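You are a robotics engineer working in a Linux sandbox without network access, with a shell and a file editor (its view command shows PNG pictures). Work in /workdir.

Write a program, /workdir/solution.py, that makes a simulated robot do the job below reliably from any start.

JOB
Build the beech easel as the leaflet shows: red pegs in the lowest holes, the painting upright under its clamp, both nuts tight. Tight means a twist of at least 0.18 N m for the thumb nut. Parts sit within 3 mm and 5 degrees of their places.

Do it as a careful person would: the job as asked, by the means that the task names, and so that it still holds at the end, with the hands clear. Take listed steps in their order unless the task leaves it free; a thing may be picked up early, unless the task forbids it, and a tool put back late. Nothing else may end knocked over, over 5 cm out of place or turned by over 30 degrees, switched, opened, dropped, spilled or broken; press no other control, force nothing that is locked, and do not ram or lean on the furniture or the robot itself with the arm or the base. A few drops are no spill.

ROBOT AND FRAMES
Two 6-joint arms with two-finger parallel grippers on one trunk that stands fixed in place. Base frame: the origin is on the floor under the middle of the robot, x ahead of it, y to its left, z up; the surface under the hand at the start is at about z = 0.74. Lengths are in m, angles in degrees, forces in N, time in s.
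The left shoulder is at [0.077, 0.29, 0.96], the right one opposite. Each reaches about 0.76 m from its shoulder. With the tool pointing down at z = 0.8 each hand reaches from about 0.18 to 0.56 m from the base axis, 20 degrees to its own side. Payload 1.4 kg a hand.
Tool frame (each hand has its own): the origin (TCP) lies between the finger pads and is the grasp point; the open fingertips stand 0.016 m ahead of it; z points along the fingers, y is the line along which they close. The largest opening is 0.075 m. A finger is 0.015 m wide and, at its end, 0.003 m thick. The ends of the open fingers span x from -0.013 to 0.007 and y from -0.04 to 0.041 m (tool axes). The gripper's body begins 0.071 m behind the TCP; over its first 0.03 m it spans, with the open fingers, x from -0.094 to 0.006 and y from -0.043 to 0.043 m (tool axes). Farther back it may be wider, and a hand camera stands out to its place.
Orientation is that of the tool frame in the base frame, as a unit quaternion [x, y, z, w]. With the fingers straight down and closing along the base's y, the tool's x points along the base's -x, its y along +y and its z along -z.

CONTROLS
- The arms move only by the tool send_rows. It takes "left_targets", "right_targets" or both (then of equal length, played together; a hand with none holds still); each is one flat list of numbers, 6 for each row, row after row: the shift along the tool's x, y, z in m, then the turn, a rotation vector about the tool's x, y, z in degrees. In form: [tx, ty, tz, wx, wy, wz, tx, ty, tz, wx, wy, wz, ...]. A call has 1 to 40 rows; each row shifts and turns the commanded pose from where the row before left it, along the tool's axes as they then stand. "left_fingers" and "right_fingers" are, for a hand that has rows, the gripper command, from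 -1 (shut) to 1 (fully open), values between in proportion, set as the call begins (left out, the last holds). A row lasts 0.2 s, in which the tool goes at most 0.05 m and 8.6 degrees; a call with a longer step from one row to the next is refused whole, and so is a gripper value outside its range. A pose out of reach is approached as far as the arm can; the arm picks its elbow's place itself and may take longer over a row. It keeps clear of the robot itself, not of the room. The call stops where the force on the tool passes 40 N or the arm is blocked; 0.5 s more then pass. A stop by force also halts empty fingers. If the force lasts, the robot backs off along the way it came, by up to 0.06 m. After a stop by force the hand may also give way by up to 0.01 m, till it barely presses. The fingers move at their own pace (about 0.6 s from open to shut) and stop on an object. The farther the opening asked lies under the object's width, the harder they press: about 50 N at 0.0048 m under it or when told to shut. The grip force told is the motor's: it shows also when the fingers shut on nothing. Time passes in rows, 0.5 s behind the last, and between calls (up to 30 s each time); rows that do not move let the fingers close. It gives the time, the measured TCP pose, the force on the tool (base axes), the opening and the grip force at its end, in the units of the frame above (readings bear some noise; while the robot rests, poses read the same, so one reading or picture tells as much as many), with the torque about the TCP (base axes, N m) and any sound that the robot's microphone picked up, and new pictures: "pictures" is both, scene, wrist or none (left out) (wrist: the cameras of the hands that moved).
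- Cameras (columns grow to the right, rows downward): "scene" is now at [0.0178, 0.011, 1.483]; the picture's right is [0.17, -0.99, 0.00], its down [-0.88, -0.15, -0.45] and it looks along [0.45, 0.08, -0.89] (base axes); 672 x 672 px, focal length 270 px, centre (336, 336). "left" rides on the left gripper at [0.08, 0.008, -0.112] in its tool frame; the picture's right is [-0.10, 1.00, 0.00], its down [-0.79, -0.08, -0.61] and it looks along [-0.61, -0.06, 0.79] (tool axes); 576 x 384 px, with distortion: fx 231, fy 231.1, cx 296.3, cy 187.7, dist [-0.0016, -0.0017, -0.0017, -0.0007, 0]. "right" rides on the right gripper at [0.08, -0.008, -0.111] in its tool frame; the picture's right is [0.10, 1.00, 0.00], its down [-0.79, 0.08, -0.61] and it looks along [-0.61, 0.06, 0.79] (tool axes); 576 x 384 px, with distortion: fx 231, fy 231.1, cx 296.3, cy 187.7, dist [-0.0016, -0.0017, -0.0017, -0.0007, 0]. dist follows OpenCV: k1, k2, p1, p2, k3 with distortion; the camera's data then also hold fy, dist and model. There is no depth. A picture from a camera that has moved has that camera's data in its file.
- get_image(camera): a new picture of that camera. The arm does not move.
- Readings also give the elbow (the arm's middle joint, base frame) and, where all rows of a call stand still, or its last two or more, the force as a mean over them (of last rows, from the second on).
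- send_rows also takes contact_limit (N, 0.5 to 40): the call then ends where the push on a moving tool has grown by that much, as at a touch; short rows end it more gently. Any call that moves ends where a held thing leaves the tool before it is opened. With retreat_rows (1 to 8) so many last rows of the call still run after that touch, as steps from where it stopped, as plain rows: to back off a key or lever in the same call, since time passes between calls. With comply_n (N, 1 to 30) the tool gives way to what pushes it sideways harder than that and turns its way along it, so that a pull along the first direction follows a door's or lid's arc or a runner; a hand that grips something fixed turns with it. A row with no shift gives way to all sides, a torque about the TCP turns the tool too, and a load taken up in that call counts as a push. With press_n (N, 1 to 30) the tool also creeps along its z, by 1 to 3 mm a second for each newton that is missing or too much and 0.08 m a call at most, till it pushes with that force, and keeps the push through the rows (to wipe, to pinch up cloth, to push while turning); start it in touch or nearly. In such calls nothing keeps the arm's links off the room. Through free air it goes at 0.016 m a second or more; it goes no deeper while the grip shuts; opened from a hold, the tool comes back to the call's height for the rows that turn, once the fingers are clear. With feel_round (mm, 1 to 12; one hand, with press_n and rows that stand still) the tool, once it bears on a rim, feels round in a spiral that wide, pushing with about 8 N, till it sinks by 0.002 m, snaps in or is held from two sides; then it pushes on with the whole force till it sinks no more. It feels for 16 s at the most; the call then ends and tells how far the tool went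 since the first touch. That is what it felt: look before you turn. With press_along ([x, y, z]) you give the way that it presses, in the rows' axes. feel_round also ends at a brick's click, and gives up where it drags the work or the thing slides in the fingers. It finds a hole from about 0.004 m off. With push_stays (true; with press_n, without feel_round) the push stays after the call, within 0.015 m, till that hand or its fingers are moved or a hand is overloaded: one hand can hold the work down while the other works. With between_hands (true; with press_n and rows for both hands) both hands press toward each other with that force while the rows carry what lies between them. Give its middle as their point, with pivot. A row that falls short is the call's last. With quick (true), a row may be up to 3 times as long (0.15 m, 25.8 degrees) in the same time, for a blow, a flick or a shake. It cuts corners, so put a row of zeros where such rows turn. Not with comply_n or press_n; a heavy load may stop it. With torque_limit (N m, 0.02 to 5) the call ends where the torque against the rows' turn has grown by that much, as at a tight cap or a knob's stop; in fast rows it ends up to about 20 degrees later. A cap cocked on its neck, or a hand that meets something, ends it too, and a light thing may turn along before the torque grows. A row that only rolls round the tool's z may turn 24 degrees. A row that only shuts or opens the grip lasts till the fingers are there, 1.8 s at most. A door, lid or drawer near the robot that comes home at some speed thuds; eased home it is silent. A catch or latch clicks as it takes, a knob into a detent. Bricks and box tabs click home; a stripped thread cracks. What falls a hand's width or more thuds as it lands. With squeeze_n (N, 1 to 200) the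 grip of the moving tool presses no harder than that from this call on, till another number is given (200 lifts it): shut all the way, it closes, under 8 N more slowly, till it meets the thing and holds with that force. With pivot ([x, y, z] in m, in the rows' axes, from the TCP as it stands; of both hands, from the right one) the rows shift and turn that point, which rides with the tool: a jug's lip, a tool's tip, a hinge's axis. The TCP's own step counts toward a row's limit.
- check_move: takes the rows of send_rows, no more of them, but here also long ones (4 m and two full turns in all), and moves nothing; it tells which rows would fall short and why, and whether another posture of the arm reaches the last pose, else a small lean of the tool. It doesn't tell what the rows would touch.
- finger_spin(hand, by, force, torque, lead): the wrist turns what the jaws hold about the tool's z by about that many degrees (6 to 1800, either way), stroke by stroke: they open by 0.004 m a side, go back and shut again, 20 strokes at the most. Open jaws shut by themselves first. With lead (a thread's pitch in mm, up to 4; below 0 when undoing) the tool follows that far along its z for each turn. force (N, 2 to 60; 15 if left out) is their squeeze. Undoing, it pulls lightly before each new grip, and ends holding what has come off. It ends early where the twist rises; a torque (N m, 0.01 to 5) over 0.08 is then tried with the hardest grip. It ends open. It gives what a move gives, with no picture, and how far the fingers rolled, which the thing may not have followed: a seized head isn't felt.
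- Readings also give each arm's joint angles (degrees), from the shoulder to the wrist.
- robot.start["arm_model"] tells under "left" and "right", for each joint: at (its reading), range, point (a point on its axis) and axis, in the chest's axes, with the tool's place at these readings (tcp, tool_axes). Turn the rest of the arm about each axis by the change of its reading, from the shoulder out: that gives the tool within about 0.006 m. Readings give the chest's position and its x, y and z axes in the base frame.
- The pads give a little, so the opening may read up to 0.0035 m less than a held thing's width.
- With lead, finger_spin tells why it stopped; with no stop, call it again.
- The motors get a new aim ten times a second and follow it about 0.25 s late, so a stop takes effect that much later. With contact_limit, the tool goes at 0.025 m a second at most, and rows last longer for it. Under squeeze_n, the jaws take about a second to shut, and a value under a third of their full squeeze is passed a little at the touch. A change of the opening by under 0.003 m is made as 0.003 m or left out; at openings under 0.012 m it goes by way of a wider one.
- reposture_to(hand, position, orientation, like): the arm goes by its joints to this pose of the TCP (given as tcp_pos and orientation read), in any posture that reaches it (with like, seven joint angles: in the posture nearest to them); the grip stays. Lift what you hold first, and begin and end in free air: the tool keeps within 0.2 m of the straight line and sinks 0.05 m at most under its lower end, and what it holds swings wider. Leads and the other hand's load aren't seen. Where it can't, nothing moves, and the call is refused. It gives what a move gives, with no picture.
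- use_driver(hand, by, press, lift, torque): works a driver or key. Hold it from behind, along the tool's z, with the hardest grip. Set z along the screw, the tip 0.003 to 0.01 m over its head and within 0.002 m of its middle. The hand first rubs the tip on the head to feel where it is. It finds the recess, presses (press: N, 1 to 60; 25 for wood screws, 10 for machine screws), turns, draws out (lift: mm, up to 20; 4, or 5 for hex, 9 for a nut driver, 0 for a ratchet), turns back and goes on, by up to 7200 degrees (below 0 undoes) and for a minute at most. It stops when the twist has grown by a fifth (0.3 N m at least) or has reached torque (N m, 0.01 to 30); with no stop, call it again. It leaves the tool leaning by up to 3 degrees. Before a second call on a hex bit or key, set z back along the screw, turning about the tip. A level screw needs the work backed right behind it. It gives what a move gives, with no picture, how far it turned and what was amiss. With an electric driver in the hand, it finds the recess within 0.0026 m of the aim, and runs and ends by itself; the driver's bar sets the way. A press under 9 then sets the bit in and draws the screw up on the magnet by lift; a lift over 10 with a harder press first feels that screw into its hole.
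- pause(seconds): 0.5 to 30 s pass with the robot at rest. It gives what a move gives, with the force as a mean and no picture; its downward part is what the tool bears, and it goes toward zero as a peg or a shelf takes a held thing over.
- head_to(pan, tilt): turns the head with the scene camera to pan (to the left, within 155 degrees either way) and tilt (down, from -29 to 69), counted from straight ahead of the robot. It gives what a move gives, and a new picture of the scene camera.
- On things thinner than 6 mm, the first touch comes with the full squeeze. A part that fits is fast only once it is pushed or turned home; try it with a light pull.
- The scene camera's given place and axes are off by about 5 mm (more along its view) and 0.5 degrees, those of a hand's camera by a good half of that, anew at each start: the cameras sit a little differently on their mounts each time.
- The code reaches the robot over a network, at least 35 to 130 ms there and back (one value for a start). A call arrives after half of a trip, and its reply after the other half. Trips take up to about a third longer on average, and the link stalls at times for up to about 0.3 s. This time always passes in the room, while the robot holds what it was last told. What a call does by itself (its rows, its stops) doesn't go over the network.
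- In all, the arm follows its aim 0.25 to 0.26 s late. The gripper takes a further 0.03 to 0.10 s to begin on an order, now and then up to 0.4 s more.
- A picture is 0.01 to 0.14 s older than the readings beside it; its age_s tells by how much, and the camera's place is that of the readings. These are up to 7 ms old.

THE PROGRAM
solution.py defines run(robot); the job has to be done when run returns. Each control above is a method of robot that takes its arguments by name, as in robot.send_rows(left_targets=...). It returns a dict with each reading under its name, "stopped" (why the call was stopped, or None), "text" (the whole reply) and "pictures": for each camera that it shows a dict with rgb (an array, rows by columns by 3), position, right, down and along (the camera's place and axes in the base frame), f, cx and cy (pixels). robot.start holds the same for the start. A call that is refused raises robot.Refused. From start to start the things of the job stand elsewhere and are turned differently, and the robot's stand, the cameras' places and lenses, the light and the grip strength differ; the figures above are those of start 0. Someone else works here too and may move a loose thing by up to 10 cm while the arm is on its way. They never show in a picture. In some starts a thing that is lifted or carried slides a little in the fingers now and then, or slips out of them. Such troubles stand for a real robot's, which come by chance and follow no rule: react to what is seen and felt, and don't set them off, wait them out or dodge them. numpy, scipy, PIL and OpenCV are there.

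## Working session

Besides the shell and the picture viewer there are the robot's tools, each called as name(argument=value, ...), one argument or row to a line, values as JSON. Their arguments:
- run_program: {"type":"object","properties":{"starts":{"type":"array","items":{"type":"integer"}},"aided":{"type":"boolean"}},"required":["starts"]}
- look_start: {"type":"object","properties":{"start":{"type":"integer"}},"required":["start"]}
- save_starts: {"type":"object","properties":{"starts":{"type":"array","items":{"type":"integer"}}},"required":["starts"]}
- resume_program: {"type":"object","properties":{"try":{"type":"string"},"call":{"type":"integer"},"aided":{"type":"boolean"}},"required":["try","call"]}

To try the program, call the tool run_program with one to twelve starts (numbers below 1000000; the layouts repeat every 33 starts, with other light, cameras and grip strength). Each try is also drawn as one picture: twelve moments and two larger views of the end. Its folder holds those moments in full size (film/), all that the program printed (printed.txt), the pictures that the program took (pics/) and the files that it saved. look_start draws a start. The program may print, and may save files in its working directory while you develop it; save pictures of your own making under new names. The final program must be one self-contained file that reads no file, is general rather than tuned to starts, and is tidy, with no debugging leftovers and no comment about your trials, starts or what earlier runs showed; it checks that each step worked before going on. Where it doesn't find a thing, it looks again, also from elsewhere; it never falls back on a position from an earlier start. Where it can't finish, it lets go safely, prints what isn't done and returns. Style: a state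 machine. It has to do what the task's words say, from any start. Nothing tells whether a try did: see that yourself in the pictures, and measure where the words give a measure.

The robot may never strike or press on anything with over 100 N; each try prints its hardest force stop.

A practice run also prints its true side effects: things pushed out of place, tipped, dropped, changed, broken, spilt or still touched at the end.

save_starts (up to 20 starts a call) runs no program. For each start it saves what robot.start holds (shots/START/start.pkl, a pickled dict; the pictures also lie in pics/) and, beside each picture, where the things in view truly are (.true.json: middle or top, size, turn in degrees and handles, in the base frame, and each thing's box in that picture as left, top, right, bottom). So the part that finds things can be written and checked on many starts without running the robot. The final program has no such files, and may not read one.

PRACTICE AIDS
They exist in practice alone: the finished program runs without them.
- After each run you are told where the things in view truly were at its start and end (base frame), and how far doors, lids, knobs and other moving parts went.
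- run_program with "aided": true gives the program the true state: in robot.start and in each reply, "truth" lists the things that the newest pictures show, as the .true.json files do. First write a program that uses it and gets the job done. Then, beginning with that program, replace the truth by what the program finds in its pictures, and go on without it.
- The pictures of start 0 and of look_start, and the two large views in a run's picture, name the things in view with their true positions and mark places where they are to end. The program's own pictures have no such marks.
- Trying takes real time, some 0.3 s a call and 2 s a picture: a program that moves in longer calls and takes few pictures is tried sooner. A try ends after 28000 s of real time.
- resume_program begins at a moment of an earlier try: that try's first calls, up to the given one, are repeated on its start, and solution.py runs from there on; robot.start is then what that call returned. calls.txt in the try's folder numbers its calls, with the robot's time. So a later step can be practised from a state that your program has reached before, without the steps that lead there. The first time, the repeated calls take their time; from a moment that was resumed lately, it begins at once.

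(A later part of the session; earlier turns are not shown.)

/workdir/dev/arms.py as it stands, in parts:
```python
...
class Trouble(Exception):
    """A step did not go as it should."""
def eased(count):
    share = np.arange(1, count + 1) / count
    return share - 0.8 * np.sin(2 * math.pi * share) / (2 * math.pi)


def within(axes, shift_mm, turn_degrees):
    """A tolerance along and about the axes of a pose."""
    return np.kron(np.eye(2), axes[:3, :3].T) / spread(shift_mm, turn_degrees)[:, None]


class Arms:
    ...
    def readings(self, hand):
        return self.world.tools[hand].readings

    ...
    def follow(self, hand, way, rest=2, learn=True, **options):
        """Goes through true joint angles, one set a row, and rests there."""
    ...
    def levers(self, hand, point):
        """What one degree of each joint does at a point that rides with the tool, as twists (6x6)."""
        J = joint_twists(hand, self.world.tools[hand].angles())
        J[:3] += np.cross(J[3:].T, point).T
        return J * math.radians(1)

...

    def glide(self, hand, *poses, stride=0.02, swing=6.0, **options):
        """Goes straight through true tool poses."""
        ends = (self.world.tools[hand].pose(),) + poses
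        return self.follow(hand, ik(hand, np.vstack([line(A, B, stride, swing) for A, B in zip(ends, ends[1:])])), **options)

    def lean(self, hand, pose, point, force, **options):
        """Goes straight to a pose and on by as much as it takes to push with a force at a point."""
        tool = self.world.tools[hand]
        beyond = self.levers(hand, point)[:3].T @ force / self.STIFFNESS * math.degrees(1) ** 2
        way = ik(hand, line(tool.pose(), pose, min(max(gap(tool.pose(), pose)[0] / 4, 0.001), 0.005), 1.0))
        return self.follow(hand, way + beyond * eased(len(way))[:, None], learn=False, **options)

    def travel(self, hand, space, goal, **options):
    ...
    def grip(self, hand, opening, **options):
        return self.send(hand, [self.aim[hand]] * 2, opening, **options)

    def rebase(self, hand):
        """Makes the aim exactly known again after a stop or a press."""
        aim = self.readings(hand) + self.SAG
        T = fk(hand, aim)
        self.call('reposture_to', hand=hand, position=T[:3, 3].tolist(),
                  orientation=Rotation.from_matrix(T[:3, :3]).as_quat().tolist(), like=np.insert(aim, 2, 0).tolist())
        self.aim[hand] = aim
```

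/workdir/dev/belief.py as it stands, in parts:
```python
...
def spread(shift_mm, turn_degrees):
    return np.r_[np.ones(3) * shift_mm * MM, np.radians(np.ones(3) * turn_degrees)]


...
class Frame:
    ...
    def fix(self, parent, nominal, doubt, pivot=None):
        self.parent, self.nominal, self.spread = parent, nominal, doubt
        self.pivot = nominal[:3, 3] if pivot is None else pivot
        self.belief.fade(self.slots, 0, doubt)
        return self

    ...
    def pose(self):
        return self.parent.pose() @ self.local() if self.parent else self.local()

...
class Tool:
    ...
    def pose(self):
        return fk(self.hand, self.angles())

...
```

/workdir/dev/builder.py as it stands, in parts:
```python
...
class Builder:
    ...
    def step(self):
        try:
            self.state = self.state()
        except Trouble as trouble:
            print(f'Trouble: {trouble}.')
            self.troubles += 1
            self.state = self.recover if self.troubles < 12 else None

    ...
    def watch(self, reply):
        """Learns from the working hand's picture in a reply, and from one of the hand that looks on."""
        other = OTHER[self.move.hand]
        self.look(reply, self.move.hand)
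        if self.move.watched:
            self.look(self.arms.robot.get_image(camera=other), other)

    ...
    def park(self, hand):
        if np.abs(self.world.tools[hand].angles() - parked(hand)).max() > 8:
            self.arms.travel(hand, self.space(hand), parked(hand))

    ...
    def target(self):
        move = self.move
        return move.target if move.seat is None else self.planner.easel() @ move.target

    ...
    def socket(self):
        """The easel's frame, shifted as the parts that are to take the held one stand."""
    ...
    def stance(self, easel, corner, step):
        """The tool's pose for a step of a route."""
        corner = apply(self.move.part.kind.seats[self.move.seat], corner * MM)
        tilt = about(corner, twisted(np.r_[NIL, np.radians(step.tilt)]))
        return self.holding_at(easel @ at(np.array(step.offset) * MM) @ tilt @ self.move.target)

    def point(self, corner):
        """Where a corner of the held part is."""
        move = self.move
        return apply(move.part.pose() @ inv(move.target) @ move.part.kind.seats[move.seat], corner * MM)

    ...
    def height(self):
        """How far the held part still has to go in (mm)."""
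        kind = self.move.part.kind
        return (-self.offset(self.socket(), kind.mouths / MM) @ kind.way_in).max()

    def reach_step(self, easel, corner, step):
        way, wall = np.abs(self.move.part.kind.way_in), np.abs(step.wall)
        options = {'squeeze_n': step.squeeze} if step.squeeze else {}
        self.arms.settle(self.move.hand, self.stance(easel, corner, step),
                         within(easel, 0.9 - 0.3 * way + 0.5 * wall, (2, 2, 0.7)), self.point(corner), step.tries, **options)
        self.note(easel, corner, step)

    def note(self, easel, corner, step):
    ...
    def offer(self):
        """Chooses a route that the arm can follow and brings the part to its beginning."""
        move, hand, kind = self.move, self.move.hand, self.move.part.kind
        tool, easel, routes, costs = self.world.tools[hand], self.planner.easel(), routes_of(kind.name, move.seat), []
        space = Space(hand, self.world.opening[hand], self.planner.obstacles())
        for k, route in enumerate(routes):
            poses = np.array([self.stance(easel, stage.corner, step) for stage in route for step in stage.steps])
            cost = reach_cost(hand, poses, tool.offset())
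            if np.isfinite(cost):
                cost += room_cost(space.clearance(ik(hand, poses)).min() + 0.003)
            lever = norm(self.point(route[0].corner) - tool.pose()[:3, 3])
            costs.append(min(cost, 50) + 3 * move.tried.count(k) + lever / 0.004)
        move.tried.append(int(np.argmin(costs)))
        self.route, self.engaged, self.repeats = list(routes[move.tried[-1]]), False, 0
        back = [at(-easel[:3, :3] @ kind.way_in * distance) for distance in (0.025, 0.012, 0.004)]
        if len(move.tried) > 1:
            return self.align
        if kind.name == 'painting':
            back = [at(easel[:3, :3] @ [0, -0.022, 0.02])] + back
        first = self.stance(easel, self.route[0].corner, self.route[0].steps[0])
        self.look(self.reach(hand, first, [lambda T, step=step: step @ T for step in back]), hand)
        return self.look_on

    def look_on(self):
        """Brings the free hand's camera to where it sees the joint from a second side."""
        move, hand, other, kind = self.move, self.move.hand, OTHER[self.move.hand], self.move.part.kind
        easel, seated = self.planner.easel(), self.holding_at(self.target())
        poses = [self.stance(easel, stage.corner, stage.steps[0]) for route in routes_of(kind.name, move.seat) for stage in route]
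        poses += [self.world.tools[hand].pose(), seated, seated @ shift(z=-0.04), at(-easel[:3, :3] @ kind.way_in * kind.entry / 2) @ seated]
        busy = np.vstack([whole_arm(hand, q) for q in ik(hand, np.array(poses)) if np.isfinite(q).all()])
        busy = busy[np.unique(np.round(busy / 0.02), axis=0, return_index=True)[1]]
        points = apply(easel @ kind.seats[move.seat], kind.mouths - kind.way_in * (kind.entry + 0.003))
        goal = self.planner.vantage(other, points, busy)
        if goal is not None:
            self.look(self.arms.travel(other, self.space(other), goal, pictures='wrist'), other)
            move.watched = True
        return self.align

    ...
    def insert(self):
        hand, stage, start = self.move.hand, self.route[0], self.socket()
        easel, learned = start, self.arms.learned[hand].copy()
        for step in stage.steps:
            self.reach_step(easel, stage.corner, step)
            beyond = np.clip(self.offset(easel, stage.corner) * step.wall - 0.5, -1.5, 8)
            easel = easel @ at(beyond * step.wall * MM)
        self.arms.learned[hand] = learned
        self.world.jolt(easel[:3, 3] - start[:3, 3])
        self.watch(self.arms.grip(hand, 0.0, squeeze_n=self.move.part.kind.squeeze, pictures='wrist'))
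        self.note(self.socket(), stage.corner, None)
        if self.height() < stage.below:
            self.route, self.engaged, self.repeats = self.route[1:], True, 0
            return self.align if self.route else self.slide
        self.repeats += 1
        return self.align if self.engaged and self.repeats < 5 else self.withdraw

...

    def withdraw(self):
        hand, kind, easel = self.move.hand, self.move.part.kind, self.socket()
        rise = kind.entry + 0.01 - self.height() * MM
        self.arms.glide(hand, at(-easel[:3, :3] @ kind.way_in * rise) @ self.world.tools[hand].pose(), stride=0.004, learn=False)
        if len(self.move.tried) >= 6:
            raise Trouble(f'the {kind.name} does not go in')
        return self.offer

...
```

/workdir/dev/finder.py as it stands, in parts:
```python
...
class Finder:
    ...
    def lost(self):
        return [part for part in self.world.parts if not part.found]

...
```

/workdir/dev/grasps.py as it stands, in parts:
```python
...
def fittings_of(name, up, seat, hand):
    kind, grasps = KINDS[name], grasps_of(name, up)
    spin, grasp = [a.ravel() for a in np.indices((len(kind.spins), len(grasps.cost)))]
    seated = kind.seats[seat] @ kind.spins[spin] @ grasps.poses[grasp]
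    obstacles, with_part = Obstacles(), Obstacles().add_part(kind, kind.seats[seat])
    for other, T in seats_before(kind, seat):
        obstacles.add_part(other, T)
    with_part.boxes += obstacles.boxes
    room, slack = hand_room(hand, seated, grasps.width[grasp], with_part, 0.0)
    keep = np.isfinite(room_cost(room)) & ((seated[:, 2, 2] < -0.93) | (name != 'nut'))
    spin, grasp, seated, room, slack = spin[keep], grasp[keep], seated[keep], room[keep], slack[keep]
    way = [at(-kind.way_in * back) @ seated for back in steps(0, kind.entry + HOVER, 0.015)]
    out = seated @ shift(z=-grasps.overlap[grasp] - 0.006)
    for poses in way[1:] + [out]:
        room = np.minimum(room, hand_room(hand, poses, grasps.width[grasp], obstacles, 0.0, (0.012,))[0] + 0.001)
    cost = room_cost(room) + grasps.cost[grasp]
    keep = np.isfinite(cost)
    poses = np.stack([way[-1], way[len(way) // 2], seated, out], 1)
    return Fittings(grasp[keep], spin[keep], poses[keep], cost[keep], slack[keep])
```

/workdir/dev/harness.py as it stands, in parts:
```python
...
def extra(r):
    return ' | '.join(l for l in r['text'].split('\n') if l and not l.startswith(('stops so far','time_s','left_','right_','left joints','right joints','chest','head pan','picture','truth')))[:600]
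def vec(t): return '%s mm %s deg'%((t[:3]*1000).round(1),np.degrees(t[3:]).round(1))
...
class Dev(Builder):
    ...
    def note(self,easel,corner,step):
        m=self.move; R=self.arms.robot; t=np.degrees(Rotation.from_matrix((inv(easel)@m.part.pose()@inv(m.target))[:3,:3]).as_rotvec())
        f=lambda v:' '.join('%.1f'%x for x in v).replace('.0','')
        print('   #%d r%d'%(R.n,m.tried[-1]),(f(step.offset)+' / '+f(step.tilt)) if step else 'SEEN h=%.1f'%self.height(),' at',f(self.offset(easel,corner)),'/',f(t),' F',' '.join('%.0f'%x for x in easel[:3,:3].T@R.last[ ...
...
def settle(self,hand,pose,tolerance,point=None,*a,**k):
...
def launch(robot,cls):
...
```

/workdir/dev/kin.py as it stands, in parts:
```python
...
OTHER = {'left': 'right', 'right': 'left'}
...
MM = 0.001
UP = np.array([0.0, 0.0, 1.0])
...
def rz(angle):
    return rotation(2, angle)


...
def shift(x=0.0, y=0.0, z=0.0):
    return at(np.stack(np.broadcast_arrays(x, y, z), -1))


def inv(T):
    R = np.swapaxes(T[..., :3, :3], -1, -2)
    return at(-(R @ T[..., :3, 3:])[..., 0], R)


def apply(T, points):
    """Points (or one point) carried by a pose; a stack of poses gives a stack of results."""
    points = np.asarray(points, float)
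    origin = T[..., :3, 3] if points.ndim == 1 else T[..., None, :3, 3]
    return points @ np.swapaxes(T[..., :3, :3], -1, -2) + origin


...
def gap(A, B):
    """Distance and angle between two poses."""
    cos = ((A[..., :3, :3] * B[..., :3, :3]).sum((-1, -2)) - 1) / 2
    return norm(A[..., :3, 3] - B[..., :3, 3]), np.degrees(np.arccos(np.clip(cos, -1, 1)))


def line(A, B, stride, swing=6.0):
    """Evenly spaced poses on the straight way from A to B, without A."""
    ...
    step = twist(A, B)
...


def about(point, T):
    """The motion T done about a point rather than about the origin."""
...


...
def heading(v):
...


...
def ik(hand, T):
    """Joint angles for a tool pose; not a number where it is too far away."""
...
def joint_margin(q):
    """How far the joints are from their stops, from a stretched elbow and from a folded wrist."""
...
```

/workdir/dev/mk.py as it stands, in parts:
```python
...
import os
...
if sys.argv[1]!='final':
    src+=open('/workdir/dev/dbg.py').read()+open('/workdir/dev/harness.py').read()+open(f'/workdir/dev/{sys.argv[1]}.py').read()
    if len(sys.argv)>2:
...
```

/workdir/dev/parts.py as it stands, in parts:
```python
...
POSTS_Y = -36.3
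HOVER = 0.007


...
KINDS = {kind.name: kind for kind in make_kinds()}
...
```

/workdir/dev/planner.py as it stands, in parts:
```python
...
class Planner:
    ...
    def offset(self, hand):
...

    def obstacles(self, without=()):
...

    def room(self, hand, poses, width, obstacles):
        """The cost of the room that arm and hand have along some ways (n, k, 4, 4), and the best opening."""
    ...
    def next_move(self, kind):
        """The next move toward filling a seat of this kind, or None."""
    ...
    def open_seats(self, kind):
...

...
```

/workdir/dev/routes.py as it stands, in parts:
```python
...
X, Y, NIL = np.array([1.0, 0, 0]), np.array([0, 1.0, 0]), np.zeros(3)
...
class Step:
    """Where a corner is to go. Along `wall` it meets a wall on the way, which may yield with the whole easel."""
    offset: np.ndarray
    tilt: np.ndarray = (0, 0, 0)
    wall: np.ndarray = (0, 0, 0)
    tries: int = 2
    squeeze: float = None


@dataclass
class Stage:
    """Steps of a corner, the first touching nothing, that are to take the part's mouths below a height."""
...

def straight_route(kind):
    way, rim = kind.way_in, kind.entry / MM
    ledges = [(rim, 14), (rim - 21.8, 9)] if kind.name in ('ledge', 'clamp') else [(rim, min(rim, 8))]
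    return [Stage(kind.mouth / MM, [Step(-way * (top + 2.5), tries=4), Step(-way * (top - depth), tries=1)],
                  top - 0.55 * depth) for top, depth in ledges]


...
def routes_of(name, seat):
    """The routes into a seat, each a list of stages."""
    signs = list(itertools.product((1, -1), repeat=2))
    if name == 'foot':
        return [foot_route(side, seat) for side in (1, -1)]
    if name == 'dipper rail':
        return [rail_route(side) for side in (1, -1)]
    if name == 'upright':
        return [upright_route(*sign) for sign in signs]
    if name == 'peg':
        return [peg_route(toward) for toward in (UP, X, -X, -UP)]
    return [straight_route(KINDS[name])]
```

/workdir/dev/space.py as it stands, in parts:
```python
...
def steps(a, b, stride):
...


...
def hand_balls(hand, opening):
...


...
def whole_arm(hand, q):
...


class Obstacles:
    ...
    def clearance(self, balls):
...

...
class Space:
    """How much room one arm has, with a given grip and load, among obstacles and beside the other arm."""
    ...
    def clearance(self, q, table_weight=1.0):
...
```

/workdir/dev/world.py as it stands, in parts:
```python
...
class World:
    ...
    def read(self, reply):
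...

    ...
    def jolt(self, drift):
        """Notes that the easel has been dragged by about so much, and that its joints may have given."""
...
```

```bash
cd /workdir; cat > dev/e10.py <<'EOF'
class E(Dev):
    TROUBLES=0
    def choose(self):
        kind = next((KINDS[k] for k in ('head rail','nut','cup') if self.planner.open_seats(KINDS[k])), None)
        if kind is None: return None
        if self.finder.lost(): return self.search
        self.move = self.planner.next_move(kind)
        if self.move is None: raise Trouble('no way')
        self.park(OTHER[self.move.hand])
        return self.approach
    def tell(self,r,what):
        h=self.move.hand; a=self.arms
        T=self.arms.robot.get_image(camera=OTHER[h])['truth']
        print(what,'#%d %.0fs'%(self.arms.robot.n,r['time_s']),'lag6 %.2f'%(a.aim[h]-a.readings(h))[5],'q6',r[h+'_joint angles'][-1],'open',r[h+'_opening'],'F',r[h+'_wrist_force'],r[h+'_wrist_torque'],
              ' '.join('%s %s %.0f t%s'%(t['name'][-4:],' '.join('%.0f'%(1000*v) for v in t['centre']),t['yaw'],t.get('tilt')) for t in T if t['name'] in('easel sill','head rail') or t['name']=='thumb nut' and t['centre'][2]>0.8))
    def arc(self,sense,most,h,step=6.0,lead=0.0):
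        move,hand=self.move,self.move.hand; tool=self.world.tools[hand]
        angles=sense*np.arange(0,most+0.1,step)
        spins=move.target@rz(angles)
        q=ik(hand,self.socket()@shift(z=(h+lead*angles/360)*MM)@spins@move.grasp.poses)
        good=joint_margin(q-tool.offset())>4
        good[good]=Space(hand,0.04,self.planner.obstacles([move.part]),other=whole_arm(OTHER[hand],self.world.tools[OTHER[hand]].angles())).clearance(q[good])>0.001
        n=max(int(np.argmin(np.r_[good,False])),1)
        move.target=spins[n-1]
        print('   arc',angles[n-1])
        return q[:n]
    def insert(self):
        if self.move.part.kind.name!='nut': return super().insert()
        move=self.move; hand=move.hand; part=move.part; easel=self.socket(); c=NIL; arms=self.arms; tool=self.world.tools[hand]
        self.reach_step(easel,c,Step(12*UP,tries=4))
        self.reach_step(easel,c,Step(6*UP,tries=1))
        self.route=[]
        r=arms.lean(hand,self.stance(easel,c,Step(4*UP)),self.point(c),-2*UP,pictures='wrist'); self.watch(r); self.tell(r,'down'); self.note(self.socket(),c,None)
        h=self.height()
        for k in range(14):
            way=self.arc(-1,200,h,lead=1.5)
            r=arms.follow(hand,way,rest=0,learn=False,torque_limit=0.08,squeeze_n=12); self.tell(r,'turn')
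            stopped=r['stopped']
            if stopped: arms.rebase(hand); move.target=move.target@rz(heading((inv(self.socket()@move.target@move.grasp.poses)@tool.pose())[:3,1]@(move.grasp.poses[:3,:3].T))-heading(move.grasp.poses[:3,1]))
            h=self.height()
            part.fix(self.world.sill,shift(z=h*MM)@move.target,spread((1.5,1.5,1),(0.5,0.5,0)),apply(move.target,NIL)); part.seat=move.seat
            self.world.jolt(NIL)
            r=arms.grip(hand,0.039,pictures='wrist'); self.watch(r); self.tell(r,'open')
            h=self.height()
            r=arms.follow(hand,self.arc(1,200,h),pictures='wrist'); self.watch(r)
            h=self.height()
            goal=self.socket()@shift(z=h*MM)@move.target@move.grasp.poses
            arms.settle(hand,goal,within(goal,1.0,1.5),tries=2)
            r=arms.grip(hand,0.0,squeeze_n=12); print('   h %.1f'%h)
            part.fix(tool,inv(tool.pose())@self.socket()@shift(z=h*MM)@move.target,spread((1,0.3,0.7),(0.5,0.5,0)),NIL); part.seat=None
            if stopped and h<1.5: break
        for limit,press in ((0.15,0),(0.25,8),(0.3,8)):
            arms.grip(hand,0.0,squeeze_n=60)
            way=self.arc(-1,50,self.height(),step=2.0)
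            beyond=arms.levers(hand,self.point(c))[:3].T@(-press*UP)/arms.STIFFNESS*math.degrees(1)**2
            arms.follow(hand,way[:1]+beyond*eased(4)[:,None],rest=0,learn=False)
            r=arms.follow(hand,way+beyond,rest=0,learn=False,torque_limit=limit); self.tell(r,'tight')
            arms.rebase(hand)
            move.target=move.target@rz(heading((inv(self.socket()@move.target@move.grasp.poses)@tool.pose())[:3,1]@(move.grasp.poses[:3,:3].T))-heading(move.grasp.poses[:3,1]))
            r=arms.grip(hand,0.039); self.tell(r,'open')
        return None
def run(robot): launch(robot,E)
EOF
python3 - <<'EOF'
import re
p='/workdir/dev/grasps.py'; s=open(p).read()
s=s.replace("""    poses = np.stack([way[-1], way[len(way) // 2], seated, out], 1)
""","""    last = [about(kind.seats[seat][:3, 3], rz(-turn)) @ seated for turn in (35, 70, 105, 140)] if name == 'nut' else [out]
    poses = np.stack([way[-1], way[len(way) // 2], seated] + last, 1)
""")
open(p,'w').write(s)
p='/workdir/dev/harness.py'; s=open(p).read()
s=s.replace("'head pan','picture','truth')","'head pan','picture','truth','taken')")
open(p,'w').write(s)
EOF
python3 dev/mk.py e10 031_start0 290 choose
```

```text
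(290, 'choose')
```

resume_program(
  try="031_start0",
  call=290,
  aided=true,
)

```text
start 0: the program ran to its end; ended at 1226 s after 199 calls; force stops 0; side effects: none; picture: runs/035_start0/film.png
truly, at the start (base frame, m): easel sill middle [0.465, -0.088, 0.754], turned 79.0 degrees; easel foot middle [0.364, 0.382, 0.754], turned -140.0 degrees; easel foot middle [0.373, -0.097, 0.754], turned -171.0 degrees; dipper rail middle [0.264, -0.058, 0.754], turned -69.0 degrees; dipper cup middle [0.3, -0.282, 0.757], turned -91.0 degrees; easel upright middle [0.495, 0.245, 0.752], turned -91.0 degrees; ledge peg middle [0.3, 0.157, 0.748], turned -100.0 degrees; easel upright middle [0.496, 0.285, 0.752], turned -90.0 degrees; ledge peg middle [0.343, 0.198, 0.748], turned -107.0 degrees; easel ledge middle [0.613, -0.152, 0.751], turned 174.0 degrees; small canvas painting middle [0.595, 0.383, 0.79], turned -51.0 degrees; canvas clamp middle [0.425, -0.281, 0.751], turned -1.0 degrees; head rail middle [0.471, 0.126, 0.746], turned 130.0 degrees; thumb nut middle [0.552, -0.073, 0.749], turned -55.0 degrees; thumb nut middle [0.545, -0.253, 0.749], turned -137.0 degrees
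truly, at the end (base frame, m): 
 
open #418 1088s lag6 -0.49 q6 -81.0 open 0.0391 F [-2.5, 0.1, -2.3] [0.06, -0.07, 0.05] 
   arc 156.0
  look#419 nut:0.07 
  eye2#420 nut:0.21 
  settle 2.7 1.3 [ 0.6 -0.   1.  -0.1 -0.6  0.1]
   h 2.0
   arc -156.0
turn #424 1108s lag6 -1.58 q6 -79.8 open 0.0 F [-3.0, -0.1, -1.5] [0.05, -0.08, 0.01] 
  look#425 nut:0.11 
  eye2#426 nut:0.19 
open #427 1110s lag6 -0.34 q6 -81.1 open 0.039 F [-2.1, -0.7, -1.3] [0.03, -0.03, 0.01] 
   arc 156.0
  look#428 nut:0.08 
  eye2#429 nut:0.22 
  settle 3.2 2.0 3.2 [ 2.9  1.   0.9 -0.1  0.2  0.3]
   h 1.6
   arc -156.0
turn #434 1132s lag6 -1.23 q6 -80.2 open 0.0004 F [-3.6, 0.5, -1.7] [0.04, -0.03, 0.04] 
  look#435 nut:0.13 
  eye2#436 nut:0.14 
open #437 1134s lag6 -0.11 q6 -81.3 open 0.0394 F [-3.0, -0.2, -0.7] [0.05, -0.06, 0.02] 
   arc 156.0
  look#438 nut:0.08 
  eye2#439 nut:0.20 
  settle 3.8 1.9 2.0 [ 2.   0.1 -0.1 -0.2  0.   0.2]
   h -0.1
   arc -162.0
turn #444 1157s lag6 -1.18 q6 -86.6 open 0.0046 F [-3.3, -1.2, 0.4] [0.03, -0.06, 0.07] 
  look#445 nut:0.13 
  eye2#446 nut:0.16 
open #447 1158s lag6 0.21 q6 -88.0 open 0.0386 F [-3.8, -0.4, -3.0] [0.01, -0.05, 0.02] 
   arc 168.0
  look#448 nut:0.09 
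  eye2#449 nut:0.17 
  settle 4.2 1.3 [ 1.   0.1  0.1 -0.2 -0.8  0.1]
   h -0.3
   arc -0.0
turn #453 1174s lag6 1.83 q6 87.3 open 0.0049 F [-2.4, 1.1, -0.3] [-0.1, -0.04, -0.04] 
  look#454 nut:0.09 
  eye2#455 nut:0.17 
open #456 1175s lag6 1.41 q6 87.7 open 0.0389 F [-3.2, 1.2, -1.9] [-0.08, -0.03, 0.0] 
   arc 0.0
  look#457 nut:0.01 
  eye2#458 nut:0.14 
  settle 1.4 0.8 [ 0.4 -0.1  0.6  0.1 -0.4 -0.1]
   h -0.3
   arc -0.0
turn #462 1185s lag6 1.71 q6 87.3 open 0.0049 F [2.5, -0.6, 1.1] [-0.04, 0.1, -0.04] 
  look#463 nut:0.10 
  eye2#464 nut:0.20 
open #465 1186s lag6 1.50 q6 87.5 open 0.0389 F [2.8, -0.4, 1.0] [-0.05, 0.07, -0.04] 
   arc 0.0
  look#466 nut:0.01 
  eye2#467 nut:0.23 
  settle 1.2 [ 0.5 -0.9 -0.5  0.1 -0.1 -0.2]
   h -0.7
   arc -50.0
tight #472 1202s lag6 -0.73 q6 34.5 open 0.0042 F [3.3, -2.5, 1.2] [0.02, 0.03, 0.03] 
open #475 1204s lag6 0.32 q6 34.2 open 0.0391 F [0.1, 0.1, 0.0] [-0.01, 0.0, -0.01] 
   arc -50.0
tight #479 1212s lag6 -1.48 q6 -15.4 open 0.0042 F [-3.1, -1.1, 6.2] [0.05, -0.11, 0.1] 
open #482 1214s lag6 0.24 q6 -15.6 open 0.0393 F [-0.7, 0.2, 0.4] [-0.03, -0.01, -0.02] 
   arc -50.0
tight #486 1223s lag6 -1.41 q6 -67.1 open 0.0043 F [-2.0, -0.9, 8.0] [0.07, -0.14, 0.11] 
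open #489 1225s lag6 0.27 q6 -67.4 open 0.0393 F [-0.7, -0.5, -0.4] [-0.02, -0.02, -0.04]
```

```bash
cd /workdir; awk '/insert nut/{f=1} f' runs/035_start0/printed.txt | grep -v -E "look#|eye2#" | cut -c1-200 | head -120
```

```text
#334 894s insert nut left seat 1
   #337 r0 0 0 12 / 0 0 0  at 0.1 0.1 12.7 / 1 1.4 0  F 0 -0 -0
   #338 r0 0 0 6 / 0 0 0  at 0.6 -4.2 9.3 / -0.5 -0.2 0.2  F 1 -0 3
down #341 904s lag6 0.03 q6 62.9 open 0.0267 F [-0.2, -0.4, 5.5] [-0.04, -0.08, -0.03] sill 307 168 754 91 t0 rail 347 168 974 87 t1  nut 348 225 1000 91 t3
   #341 r0 SEEN h=10.2  at 1.2 -0.2 10.2 / -3.8 -0.1 0.3  F -0 0 6
   arc -132.0
turn #343 912s lag6 -1.52 q6 -73.4 open 0.027 F [-3.0, -0.4, 0.4] [0.07, -0.05, 0.05] sill 307 168 754 91 t0 rail 345 170 974 89 t1  nut 348 222 1000 -41 t1
  #344 heard: thud
open #346 913s lag6 -0.74 q6 -74.2 open 0.039 F [-2.5, -0.1, -0.6] [0.04, -0.06, 0.04] 
   arc 144.0
  settle 1.0 [ 0.7  0.6  0.  -0.2  0.  -0.2]
   h 10.1
   arc -150.0
turn #351 932s lag6 -2.17 q6 -78.5 open 0.0 F [-3.5, -0.6, -3.1] [0.0, -0.07, 0.01] 
open #354 934s lag6 -0.79 q6 -79.9 open 0.039 F [-3.3, -0.7, -2.9] [0.01, -0.07, 0.03] 
   arc 156.0
  settle 1.8 1.7 1.2 [ 0.4  0.4  1.  -0.2 -0.4 -0.2]
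   h 7.1
   arc -156.0
turn #361 956s lag6 -2.27 q6 -78.9 open 0.0 F [-3.0, 0.4, -2.4] [0.01, -0.05, 0.06] 
open #364 958s lag6 -0.74 q6 -80.4 open 0.039 F [-2.7, -0.3, -2.3] [0.04, -0.1, 0.02] 
   arc 156.0
  settle 0.8 [ 0.6 -0.1  0.2 -0.2 -0.  -0.3]
   h 3.8
   arc -156.0
turn #369 976s lag6 -2.14 q6 -79.0 open 0.0 F [-4.3, -0.4, -1.8] [0.03, -0.07, 0.02] 
open #372 978s lag6 -0.73 q6 -80.4 open 0.039 F [-2.8, -0.2, -2.1] [0.0, -0.09, 0.01] 
   arc 156.0
  settle 0.9 [ 0.4  0.6  0.4 -0.2  0.1 -0.3]
   h 3.2
   arc -156.0
turn #377 996s lag6 -2.09 q6 -79.2 open 0.0001 F [-3.0, -0.3, -1.2] [0.04, -0.05, 0.06] 
open #380 997s lag6 -0.88 q6 -80.4 open 0.0391 F [-3.0, -1.1, -1.9] [0.06, -0.04, 0.03] 
   arc 156.0
  settle 1.9 1.1 [-0.1 -0.8  0.5 -0.1 -0.6  0.2]
   h 3.1
   arc -156.0
turn #386 1017s lag6 -2.09 q6 -79.1 open 0.0004 F [-3.1, -0.5, -2.2] [0.02, -0.07, 0.03] 
open #389 1018s lag6 -0.63 q6 -80.6 open 0.0394 F [-3.2, -0.5, -2.6] [0.0, -0.05, 0.01] 
   arc 156.0
  settle 2.3 1.3 [-0.3  0.5  1.1  0.  -0.4  0.3]
   h 3.4
   arc -156.0
turn #395 1039s lag6 -2.08 q6 -79.2 open 0.0 F [-4.5, 0.0, -1.6] [0.01, -0.07, 0.05] 
open #398 1040s lag6 -0.41 q6 -80.9 open 0.039 F [-2.6, -0.2, -1.1] [0.02, -0.05, 0.01] 
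   arc 156.0
  settle 2.4 1.4 0.9 [ 0.6 -0.3 -0.4  0.1  0.1  0.3]
   h 2.6
   arc -156.0
turn #405 1064s lag6 -1.03 q6 -80.3 open 0.0008 F [-3.3, -0.3, -2.1] [0.02, -0.04, 0.03] 
open #408 1065s lag6 -0.38 q6 -81.0 open 0.0387 F [-2.3, -0.2, -2.3] [0.05, -0.06, -0.01] 
   arc 156.0
  settle 2.9 2.0 1.4 [ 0.   0.2  1.3  0.1 -0.6 -0. ]
   h 2.3
   arc -156.0
turn #415 1087s lag6 -1.83 q6 -79.6 open 0.0001 F [-2.7, -0.2, -1.1] [0.06, -0.07, 0.03] 
open #418 1088s lag6 -0.49 q6 -81.0 open 0.0391 F [-2.5, 0.1, -2.3] [0.06, -0.07, 0.05] 
   arc 156.0
  settle 2.7 1.3 [ 0.6 -0.   1.  -0.1 -0.6  0.1]
   h 2.0
   arc -156.0
turn #424 1108s lag6 -1.58 q6 -79.8 open 0.0 F [-3.0, -0.1, -1.5] [0.05, -0.08, 0.01] 
open #427 1110s lag6 -0.34 q6 -81.1 open 0.039 F [-2.1, -0.7, -1.3] [0.03, -0.03, 0.01] 
   arc 156.0
  settle 3.2 2.0 3.2 [ 2.9  1.   0.9 -0.1  0.2  0.3]
   h 1.6
   arc -156.0
turn #434 1132s lag6 -1.23 q6 -80.2 open 0.0004 F [-3.6, 0.5, -1.7] [0.04, -0.03, 0.04] 
open #437 1134s lag6 -0.11 q6 -81.3 open 0.0394 F [-3.0, -0.2, -0.7] [0.05, -0.06, 0.02] 
   arc 156.0
  settle 3.8 1.9 2.0 [ 2.   0.1 -0.1 -0.2  0.   0.2]
   h -0.1
   arc -162.0
turn #444 1157s lag6 -1.18 q6 -86.6 open 0.0046 F [-3.3, -1.2, 0.4] [0.03, -0.06, 0.07] 
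open #447 1158s lag6 0.21 q6 -88.0 open 0.0386 F [-3.8, -0.4, -3.0] [0.01, -0.05, 0.02] 
   arc 168.0
  settle 4.2 1.3 [ 1.   0.1  0.1 -0.2 -0.8  0.1]
   h -0.3
   arc -0.0
turn #453 1174s lag6 1.83 q6 87.3 open 0.0049 F [-2.4, 1.1, -0.3] [-0.1, -0.04, -0.04] 
open #456 1175s lag6 1.41 q6 87.7 open 0.0389 F [-3.2, 1.2, -1.9] [-0.08, -0.03, 0.0] 
   arc 0.0
  settle 1.4 0.8 [ 0.4 -0.1  0.6  0.1 -0.4 -0.1]
   h -0.3
   arc -0.0
turn #462 1185s lag6 1.71 q6 87.3 open 0.0049 F [2.5, -0.6, 1.1] [-0.04, 0.1, -0.04] 
open #465 1186s lag6 1.50 q6 87.5 open 0.0389 F [2.8, -0.4, 1.0] [-0.05, 0.07, -0.04] 
   arc 0.0
  settle 1.2 [ 0.5 -0.9 -0.5  0.1 -0.1 -0.2]
   h -0.7
   arc -50.0
tight #472 1202s lag6 -0.73 q6 34.5 open 0.0042 F [3.3, -2.5, 1.2] [0.02, 0.03, 0.03] 
open #475 1204s lag6 0.32 q6 34.2 open 0.0391 F [0.1, 0.1, 0.0] [-0.01, 0.0, -0.01] 
   arc -50.0
tight #479 1212s lag6 -1.48 q6 -15.4 open 0.0042 F [-3.1, -1.1, 6.2] [0.05, -0.11, 0.1] 
open #482 1214s lag6 0.24 q6 -15.6 open 0.0393 F [-0.7, 0.2, 0.4] [-0.03, -0.01, -0.02] 
   arc -50.0
tight #486 1223s lag6 -1.41 q6 -67.1 open 0.0043 F [-2.0, -0.9, 8.0] [0.07, -0.14, 0.11] 
open #489 1225s lag6 0.27 q6 -67.4 open 0.0393 F [-0.7, -0.5, -0.4] [-0.02, -0.02, -0.04] 
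```

```bash
cd /workdir; python3 - <<'EOF'
p='/workdir/dev/routes.py'; s=open(p).read()
s=s.replace('''    tries: int = 2
    squeeze: float = None
''','''    tries: int = 2
    squeeze: float = None
    fine: bool = False
    dip: bool = False
''')
s=s.replace('''    """Where a corner is to go. Along `wall` it meets a wall on the way, which may yield with the whole easel."""''',
'''    """Where a corner is to go. Along `wall` it meets a wall on the way, which may yield with the whole easel.

    A fine step is checked by a look and set again; a dip is made by the shoulder alone, so that it stays in line.
    """''')
s=s.replace('''def straight_route(kind):''','''def nut_route(aside):
    return [Stage(NIL, [Step(aside + 12.2 * UP, tries=4, fine=True), Step(aside + 4 * UP, dip=True)], 7.6)]


def straight_route(kind):''')
s=s.replace('''    return [straight_route(KINDS[name])]''','''    if name == 'nut':
        return [nut_route(aside) for aside in (NIL, NIL, *apply(rz(np.array([0, 120, 240, 60, 180, 300])), 1.2 * X))]
    return [straight_route(KINDS[name])]''')
open(p,'w').write(s)

p='/workdir/dev/arms.py'; s=open(p).read()
s=s.replace('''    def glide(self, hand''','''    def dip(self, hand, point, depth, **options):
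        """Lowers a point that rides with the tool by turning the shoulder alone."""
        change = np.eye(6)[1] * -depth / self.levers(hand, point)[2, 1]
        way = self.world.tools[hand].angles() + np.outer(steps(0, 1, 0.2)[1:], change)
        return self.follow(hand, way, rest=3, learn=False, **options)

    def glide(self, hand''')
s=s.replace('''    def lean(self, hand, pose, point, force, **options):
        """Goes straight to a pose and on by as much as it takes to push with a force at a point."""
        tool = self.world.tools[hand]
        beyond = self.levers(hand, point)[:3].T @ force / self.STIFFNESS * math.degrees(1) ** 2
        way = ik(hand, line(tool.pose(), pose, min(max(gap(tool.pose(), pose)[0] / 4, 0.001), 0.005), 1.0))
        return self.follow(hand, way + beyond * eased(len(way))[:, None], learn=False, **options)
''','''    def beyond(self, hand, point, force):
        """By how much the joints have to aim beyond their places to push with a force at a point."""
        return self.levers(hand, point)[:3].T @ force / self.STIFFNESS * math.degrees(1) ** 2

    def lean(self, hand, pose, point, force, **options):
        """Goes straight to a pose and on by as much as it takes to push with a force at a point."""
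        tool = self.world.tools[hand]
        way = ik(hand, line(tool.pose(), pose, min(max(gap(tool.pose(), pose)[0] / 4, 0.001), 0.005), 1.0))
        return self.follow(hand, way + self.beyond(hand, point, force) * eased(len(way))[:, None], learn=False, **options)
''')
open(p,'w').write(s)

p='/workdir/dev/builder.py'; s=open(p).read()
s=s.replace('''        way, wall = np.abs(self.move.part.kind.way_in), np.abs(step.wall)
        options = {'squeeze_n': step.squeeze} if step.squeeze else {}
        self.arms.settle(self.move.hand, self.stance(easel, corner, step),
                         within(easel, 0.9 - 0.3 * way + 0.5 * wall, (2, 2, 0.7)), self.point(corner), step.tries, **options)
        self.note(easel, corner, step)
''','''        hand, way, wall = self.move.hand, np.abs(self.move.part.kind.way_in), np.abs(step.wall)
        options = {'squeeze_n': step.squeeze} if step.squeeze else {}
        tolerance = within(easel, 0.35 + 0.5 * way, 2) if step.fine else within(easel, 0.9 - 0.3 * way + 0.5 * wall, (2, 2, 0.7))
        if step.dip:
            self.arms.dip(hand, self.point(corner), (self.offset(easel, corner) - step.offset)[2] * MM)
        else:
            self.arms.settle(hand, self.stance(easel, corner, step), tolerance, self.point(corner), step.tries, **options)
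        self.note(easel, corner, step)
''')
s=s.replace('''            self.reach_step(easel, stage.corner, step)
            beyond =''','''            self.reach_step(easel, stage.corner, step)
            if step.fine:
                self.watch({'pictures': self.arms.robot.get_image(camera=hand)['pictures']})
                start = easel = self.socket()
                self.reach_step(easel, stage.corner, step)
            beyond =''')
s=s.replace("costs.append(min(cost, 50) + 3 * move.tried.count(k) + lever / 0.004)","costs.append(min(cost, 50) + 3 * move.tried.count(k) + lever / 0.004 + 0.1 * k)")
s=s.replace("return self.align if self.route else self.slide","return self.align if self.route else self.screw if self.move.part.kind.name == 'nut' else self.slide")
s=s.replace("if len(self.move.tried) >= 6:","if len(self.move.tried) >= max(6, 2 * len(routes_of(kind.name, self.move.seat))):")
s=s.replace('''        busy = np.vstack(''','''        if kind.name == 'nut':
            poses += list(about(self.target()[:3, 3], rz(np.arange(-200, 60, 20))) @ seated)
        busy = np.vstack(''')
s=s.replace('''    def withdraw(self):''','''    def arc(self, turn, height, stride):
        """Joint angles that take the hand round the stud by up to so much, as far as there is room."""
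        move, hand, easel = self.move, self.move.hand, self.socket()
        tool, angles = self.world.tools[hand], steps(0, turn, stride)
        lag = heading((inv(easel) @ tool.pose())[:3, 1]) - heading((move.target @ move.grasp.poses)[:3, 1])
        spins = move.target @ rz(lag + angles)
        q = ik(hand, easel @ shift(z=(height + PITCH * np.minimum(angles, 0) / 360) * MM) @ spins @ move.grasp.poses)
        space = self.space(hand, move.grasp.width + 0.012)
        space.obstacles, space.balls = self.planner.obstacles([move.part]), hand_balls(hand, move.grasp.width + 0.012)
        good = joint_margin(q - tool.offset()) > 4
        good[good] = space.clearance(q[good] + 0) > -0.002
        count = int(np.argmin(np.r_[True, good[1:], False]))
        move.target = spins[count - 1]
        return q[:count]

    def screw(self):
        """One stroke that runs the nut down its stud."""
        hand = self.move.hand
        reply = self.arms.follow(hand, self.arc(-200, self.height() - 2, 7), rest=0, learn=False, torque_limit=0.08, squeeze_n=12)
        self.tell(reply, 'turn')
        self.snug = bool(reply['stopped'])
        if self.snug:
            self.arms.rebase(hand)
        return self.regrip

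    def regrip(self):
        """Lets go of the nut, turns the hand back and takes the nut again."""
        move, hand, part = self.move, self.move.hand, self.move.part
        height = float(np.clip(self.height(), 0, 6))
        part.fix(self.world.sill, shift(z=height * MM) @ move.target, spread((1.5, 1.5, 0.8), (0.5, 0.5, 0)))
        part.seat = move.seat
        self.world.jolt(NIL)
        self.watch(self.arms.grip(hand, move.grasp.width + 0.012, pictures='wrist'))
        self.watch(self.arms.follow(hand, self.arc(200, self.height(), 7), pictures='wrist'))
        height = float(np.clip(self.height(), 0, 6))
        seated = self.socket() @ shift(z=height * MM) @ move.target
        self.arms.settle(hand, seated @ move.grasp.poses, within(seated, 1.0, 1.5), tries=2)
        self.tell(self.arms.grip(hand, 0.0, squeeze_n=12), 'grip h=%.1f' % height)
        part.fix(self.world.tools[hand], inv(self.world.tools[hand].pose()) @ seated, spread((1, 0.3, 0.7), (0.5, 0.5, 0)))
        part.seat = None
        if self.world.opening[hand] < move.grasp.width - 0.004:
            raise Trouble('the nut is not on its stud')
        self.repeats += 1
        return self.tighten if self.snug and height < 1.5 or self.repeats > 16 else self.screw

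    def withdraw(self):''')
open(p,'w').write(s)
p='/workdir/dev/parts.py'; s=open(p).read()
s=s.replace("HOVER = 0.007\n","PITCH = 1.5\nHOVER = 0.007\n")
open(p,'w').write(s)
EOF
cat > dev/e10.py <<'EOF'
class E(Dev):
    TROUBLES=0
    def choose(self):
        kind = next((KINDS[k] for k in ('head rail','nut','cup') if self.planner.open_seats(KINDS[k])), None)
        if kind is None: return None
        if self.finder.lost(): return self.search
        self.move = self.planner.next_move(kind)
        if self.move is None: raise Trouble('no way')
        self.park(OTHER[self.move.hand])
        return self.approach
    def tell(self,r,what):
        h=self.move.hand; a=self.arms
        T=self.arms.robot.get_image(camera=OTHER[h] if self.move.watched else h)['truth']
        print('  ',what,'#%d'%(self.arms.robot.n),'lag6 %.2f'%(a.aim[h]-a.readings(h))[5],'q6',r[h+'_joint angles'][-1],'open',r[h+'_opening'],'F',r[h+'_wrist_force'],r[h+'_wrist_torque'],
              ' '.join('%s %s %.0f t%s'%(t['name'][-4:],' '.join('%.0f'%(1000*v) for v in t['centre']),t['yaw'],t.get('tilt')) for t in T if t['name'] in('easel sill','head rail') or t['name']=='thumb nut' and t['centre'][2]>0.8))
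    def tighten(self):
        move=self.move; hand=move.hand; arms=self.arms; c=NIL; part=move.part
        for limit,press in ((0.15,0),(0.25,8),(0.3,8)):
            arms.grip(hand,0.0,squeeze_n=60)
            way=self.arc(-50,self.height(),2.0)
            beyond=arms.beyond(hand,self.point(c),-press*UP)
            self.tell(arms.follow(hand,way[:1]+beyond*eased(4)[:,None],rest=0,learn=False),'pressed')
            r=arms.follow(hand,way+beyond,rest=0,learn=False,torque_limit=limit); self.tell(r,'tight')
            arms.rebase(hand)
            r=arms.grip(hand,0.039); self.tell(r,'open')
        part.fix(self.world.sill, move.target, part.kind.play); part.seat=move.seat
        return self.release
def run(robot): launch(robot,E)
EOF
python3 dev/mk.py e10 031_start0 290 choose
```

```text
(290, 'choose')
```

resume_program(
  try="031_start0",
  call=290,
  aided=true,
)

```text
start 0: the program ran to its end; ended at 1182 s after 181 calls; force stops 0; side effects: none; picture: runs/036_start0/film.png
truly, at the start (base frame, m): easel sill middle [0.465, -0.088, 0.754], turned 79.0 degrees; easel foot middle [0.364, 0.382, 0.754], turned -140.0 degrees; easel foot middle [0.373, -0.097, 0.754], turned -171.0 degrees; dipper rail middle [0.264, -0.058, 0.754], turned -69.0 degrees; dipper cup middle [0.3, -0.282, 0.757], turned -91.0 degrees; easel upright middle [0.495, 0.245, 0.752], turned -91.0 degrees; ledge peg middle [0.3, 0.157, 0.748], turned -100.0 degrees; easel upright middle [0.496, 0.285, 0.752], turned -90.0 degrees; ledge peg middle [0.343, 0.198, 0.748], turned -107.0 degrees; easel ledge middle [0.613, -0.152, 0.751], turned 174.0 degrees; small canvas painting middle [0.595, 0.383, 0.79], turned -51.0 degrees; canvas clamp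 middle [0.425, -0.281, 0.751], turned -1.0 degrees; head rail middle [0.471, 0.126, 0.746], turned 130.0 degrees; thumb nut middle [0.552, -0.073, 0.749], turned -55.0 degrees; thumb nut middle [0.545, -0.253, 0.749], turned -137.0 degrees
truly, at the end (base frame, m): easel sill middle [0.288, 0.187, 0.754], turned 66.0 degrees; easel foot middle [0.313, 0.114, 0.754], turned 65.0 degrees; easel foot middle [0.359, 0.216, 0.754], turned 65.0 degrees; dipper rail middle [0.412, 0.129, 0.758], turned 66.0 degrees; dipper cup middle [0.3, -0.282, 0.757], turned -91.0 degrees; easel upright middle [0.343, 0.223, 0.869], turned -117.0 degrees; ledge peg middle [0.395, 0.021, 0.748], turned -140.0 degrees; easel upright middle [0.298, 0.121, 0.869], turned -115.0 degrees; ledge peg middle [0.319, 0.021, 0.748], turned 120.0 degrees; easel ledge middle [0.613, -0.152, 0.751], turned 174.0 degrees; small canvas painting middle [0.595, 0.383, 0.79], turned -51.0 degrees; canvas clamp middle [0.425, -0.281, 0.751], turned -1.0 degrees; head rail middle [0.321, 0.172, 0.974], turned 67.0 degrees; thumb nut middle [0.343, 0.224, 0.989], turned 67.0 degrees; thumb nut middle [0.545, -0.253, 0.749], turned -137.0 degrees
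 0.2 -0.9 -0.3] sill [ 6. -1.  0.]
  eye2#440 nut:0.23 err [ 0.2 -0.9 -0.3] sill [ 6. -1.  0.]
  settle 1.6 1.1 [-0.4 -0.6 -0.7 -0.  -0.3  0. ]
   grip h=0.9 #443 lag6 0.10 q6 80.4 open 0.027 F [0.3, 0.0, -0.1] [-0.02, 0.01, 0.01] sill 306 170 754 92 t0 rail 342 171 974 91 t0  nut 340 226 991 -178 t0
#443 1111s screw nut left seat 1
   turn #445 lag6 -2.27 q6 -82.8 open 0.027 F [-3.1, -0.1, -0.2] [0.05, -0.04, 0.06] sill 306 170 754 92 t0 rail 342 170 974 92 t0  nut 339 226 990 24 t0
#445 1117s regrip nut left seat 1
  look#446 nut:0.79 err [-0.1 -0.6  0.1] sill [ 6. -1.  0.]
  eye2#447 nut:0.44 err [ 0.1 -0.8  0.2] sill [ 6. -1. -0.]
  look#448 nut:0.71 err [ 0.  -0.9  0.2] sill [ 6. -1. -0.]
  eye2#449 nut:0.30 err [ 0.  -0.9  0.2] sill [ 6. -1. -0.]
  settle 2.4 1.1 [ 0.4 -0.4 -0.7  0.  -0.6 -0.3]
   grip h=0.4 #452 lag6 -0.15 q6 80.8 open 0.0272 F [0.4, -0.3, -0.3] [-0.04, -0.03, 0.02] sill 306 170 754 92 t0 rail 342 171 974 91 t0  nut 340 226 990 24 t0
#452 1129s screw nut left seat 1
   turn #454 lag6 -2.26 q6 -82.4 open 0.0272 F [-2.7, 0.5, 0.3] [0.0, -0.01, 0.01] sill 306 170 754 92 t0 rail 342 170 974 92 t0  nut 339 226 990 -134 t0
#454 1135s regrip nut left seat 1
  look#455 nut:0.80 err [ 0.3 -0.7 -0. ] sill [ 6. -1. -0.]
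  eye2#456 nut:0.51 err [ 0.3 -0.9 -0.2] sill [ 6. -1. -0.]
  look#457 nut:0.75 err [ 0.3 -1.1 -0.3] sill [ 6. -1. -0.]
  eye2#458 nut:0.36 err [ 0.3 -1.1 -0.3] sill [ 6. -1. -0.]
  settle 2.7 1.1 [-0.3  0.8  0.6 -0.2 -0.2  0.2]
   grip h=0.0 #461 lag6 0.10 q6 87.1 open 0.027 F [-0.9, 0.5, 0.3] [0.01, -0.03, 0.02] sill 306 170 754 92 t0 rail 342 170 974 91 t0  nut 341 226 990 -135 t0
#461 1147s screw nut left seat 1
   turn #463 lag6 -1.94 q6 -83.7 open 0.0272 F [-3.6, -1.7, 0.8] [-0.01, -0.06, 0.16] sill 288 187 754 66 t0 rail 319 174 974 66 t1  nut 341 225 990 66 t1
#463 1153s regrip nut left seat 1
  look#464 sill:0.00 foot:0.07 foot:0.15 dipp:0.02 upri:0.40 upri:0.16 head:0.07 nut:0.28 err [19.4 20.1  0.9] sill [ 27. -21.  -0.]
  eye2#465 upri:0.38 upri:0.29 nut:0.25 err [19.  19.6  0.5] sill [ 27. -22.  -0.]
  look#466 sill:0.03 foot:0.01 upri:0.00 head:0.00 nut:0.67 err [19.3 19.8  0.8] sill [ 26. -21.  -0.]
  eye2#467 upri:0.29 nut:0.24 err [19.3 19.7  0.7] sill [ 26. -21.  -0.]
  settle 68.8 8.0 3.1 [-2.7  0.2  1.1  1.   0.2  0.2]
   grip h=6.0 #471 lag6 0.42 q6 77.4 open 0.0 F [0.2, -0.1, 0.0] [0.01, -0.02, -0.01] sill 288 187 754 66 t0 rail 321 172 974 67 t0  nut 343 224 989 67 t0
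Trouble: the nut is not on its stud.
```

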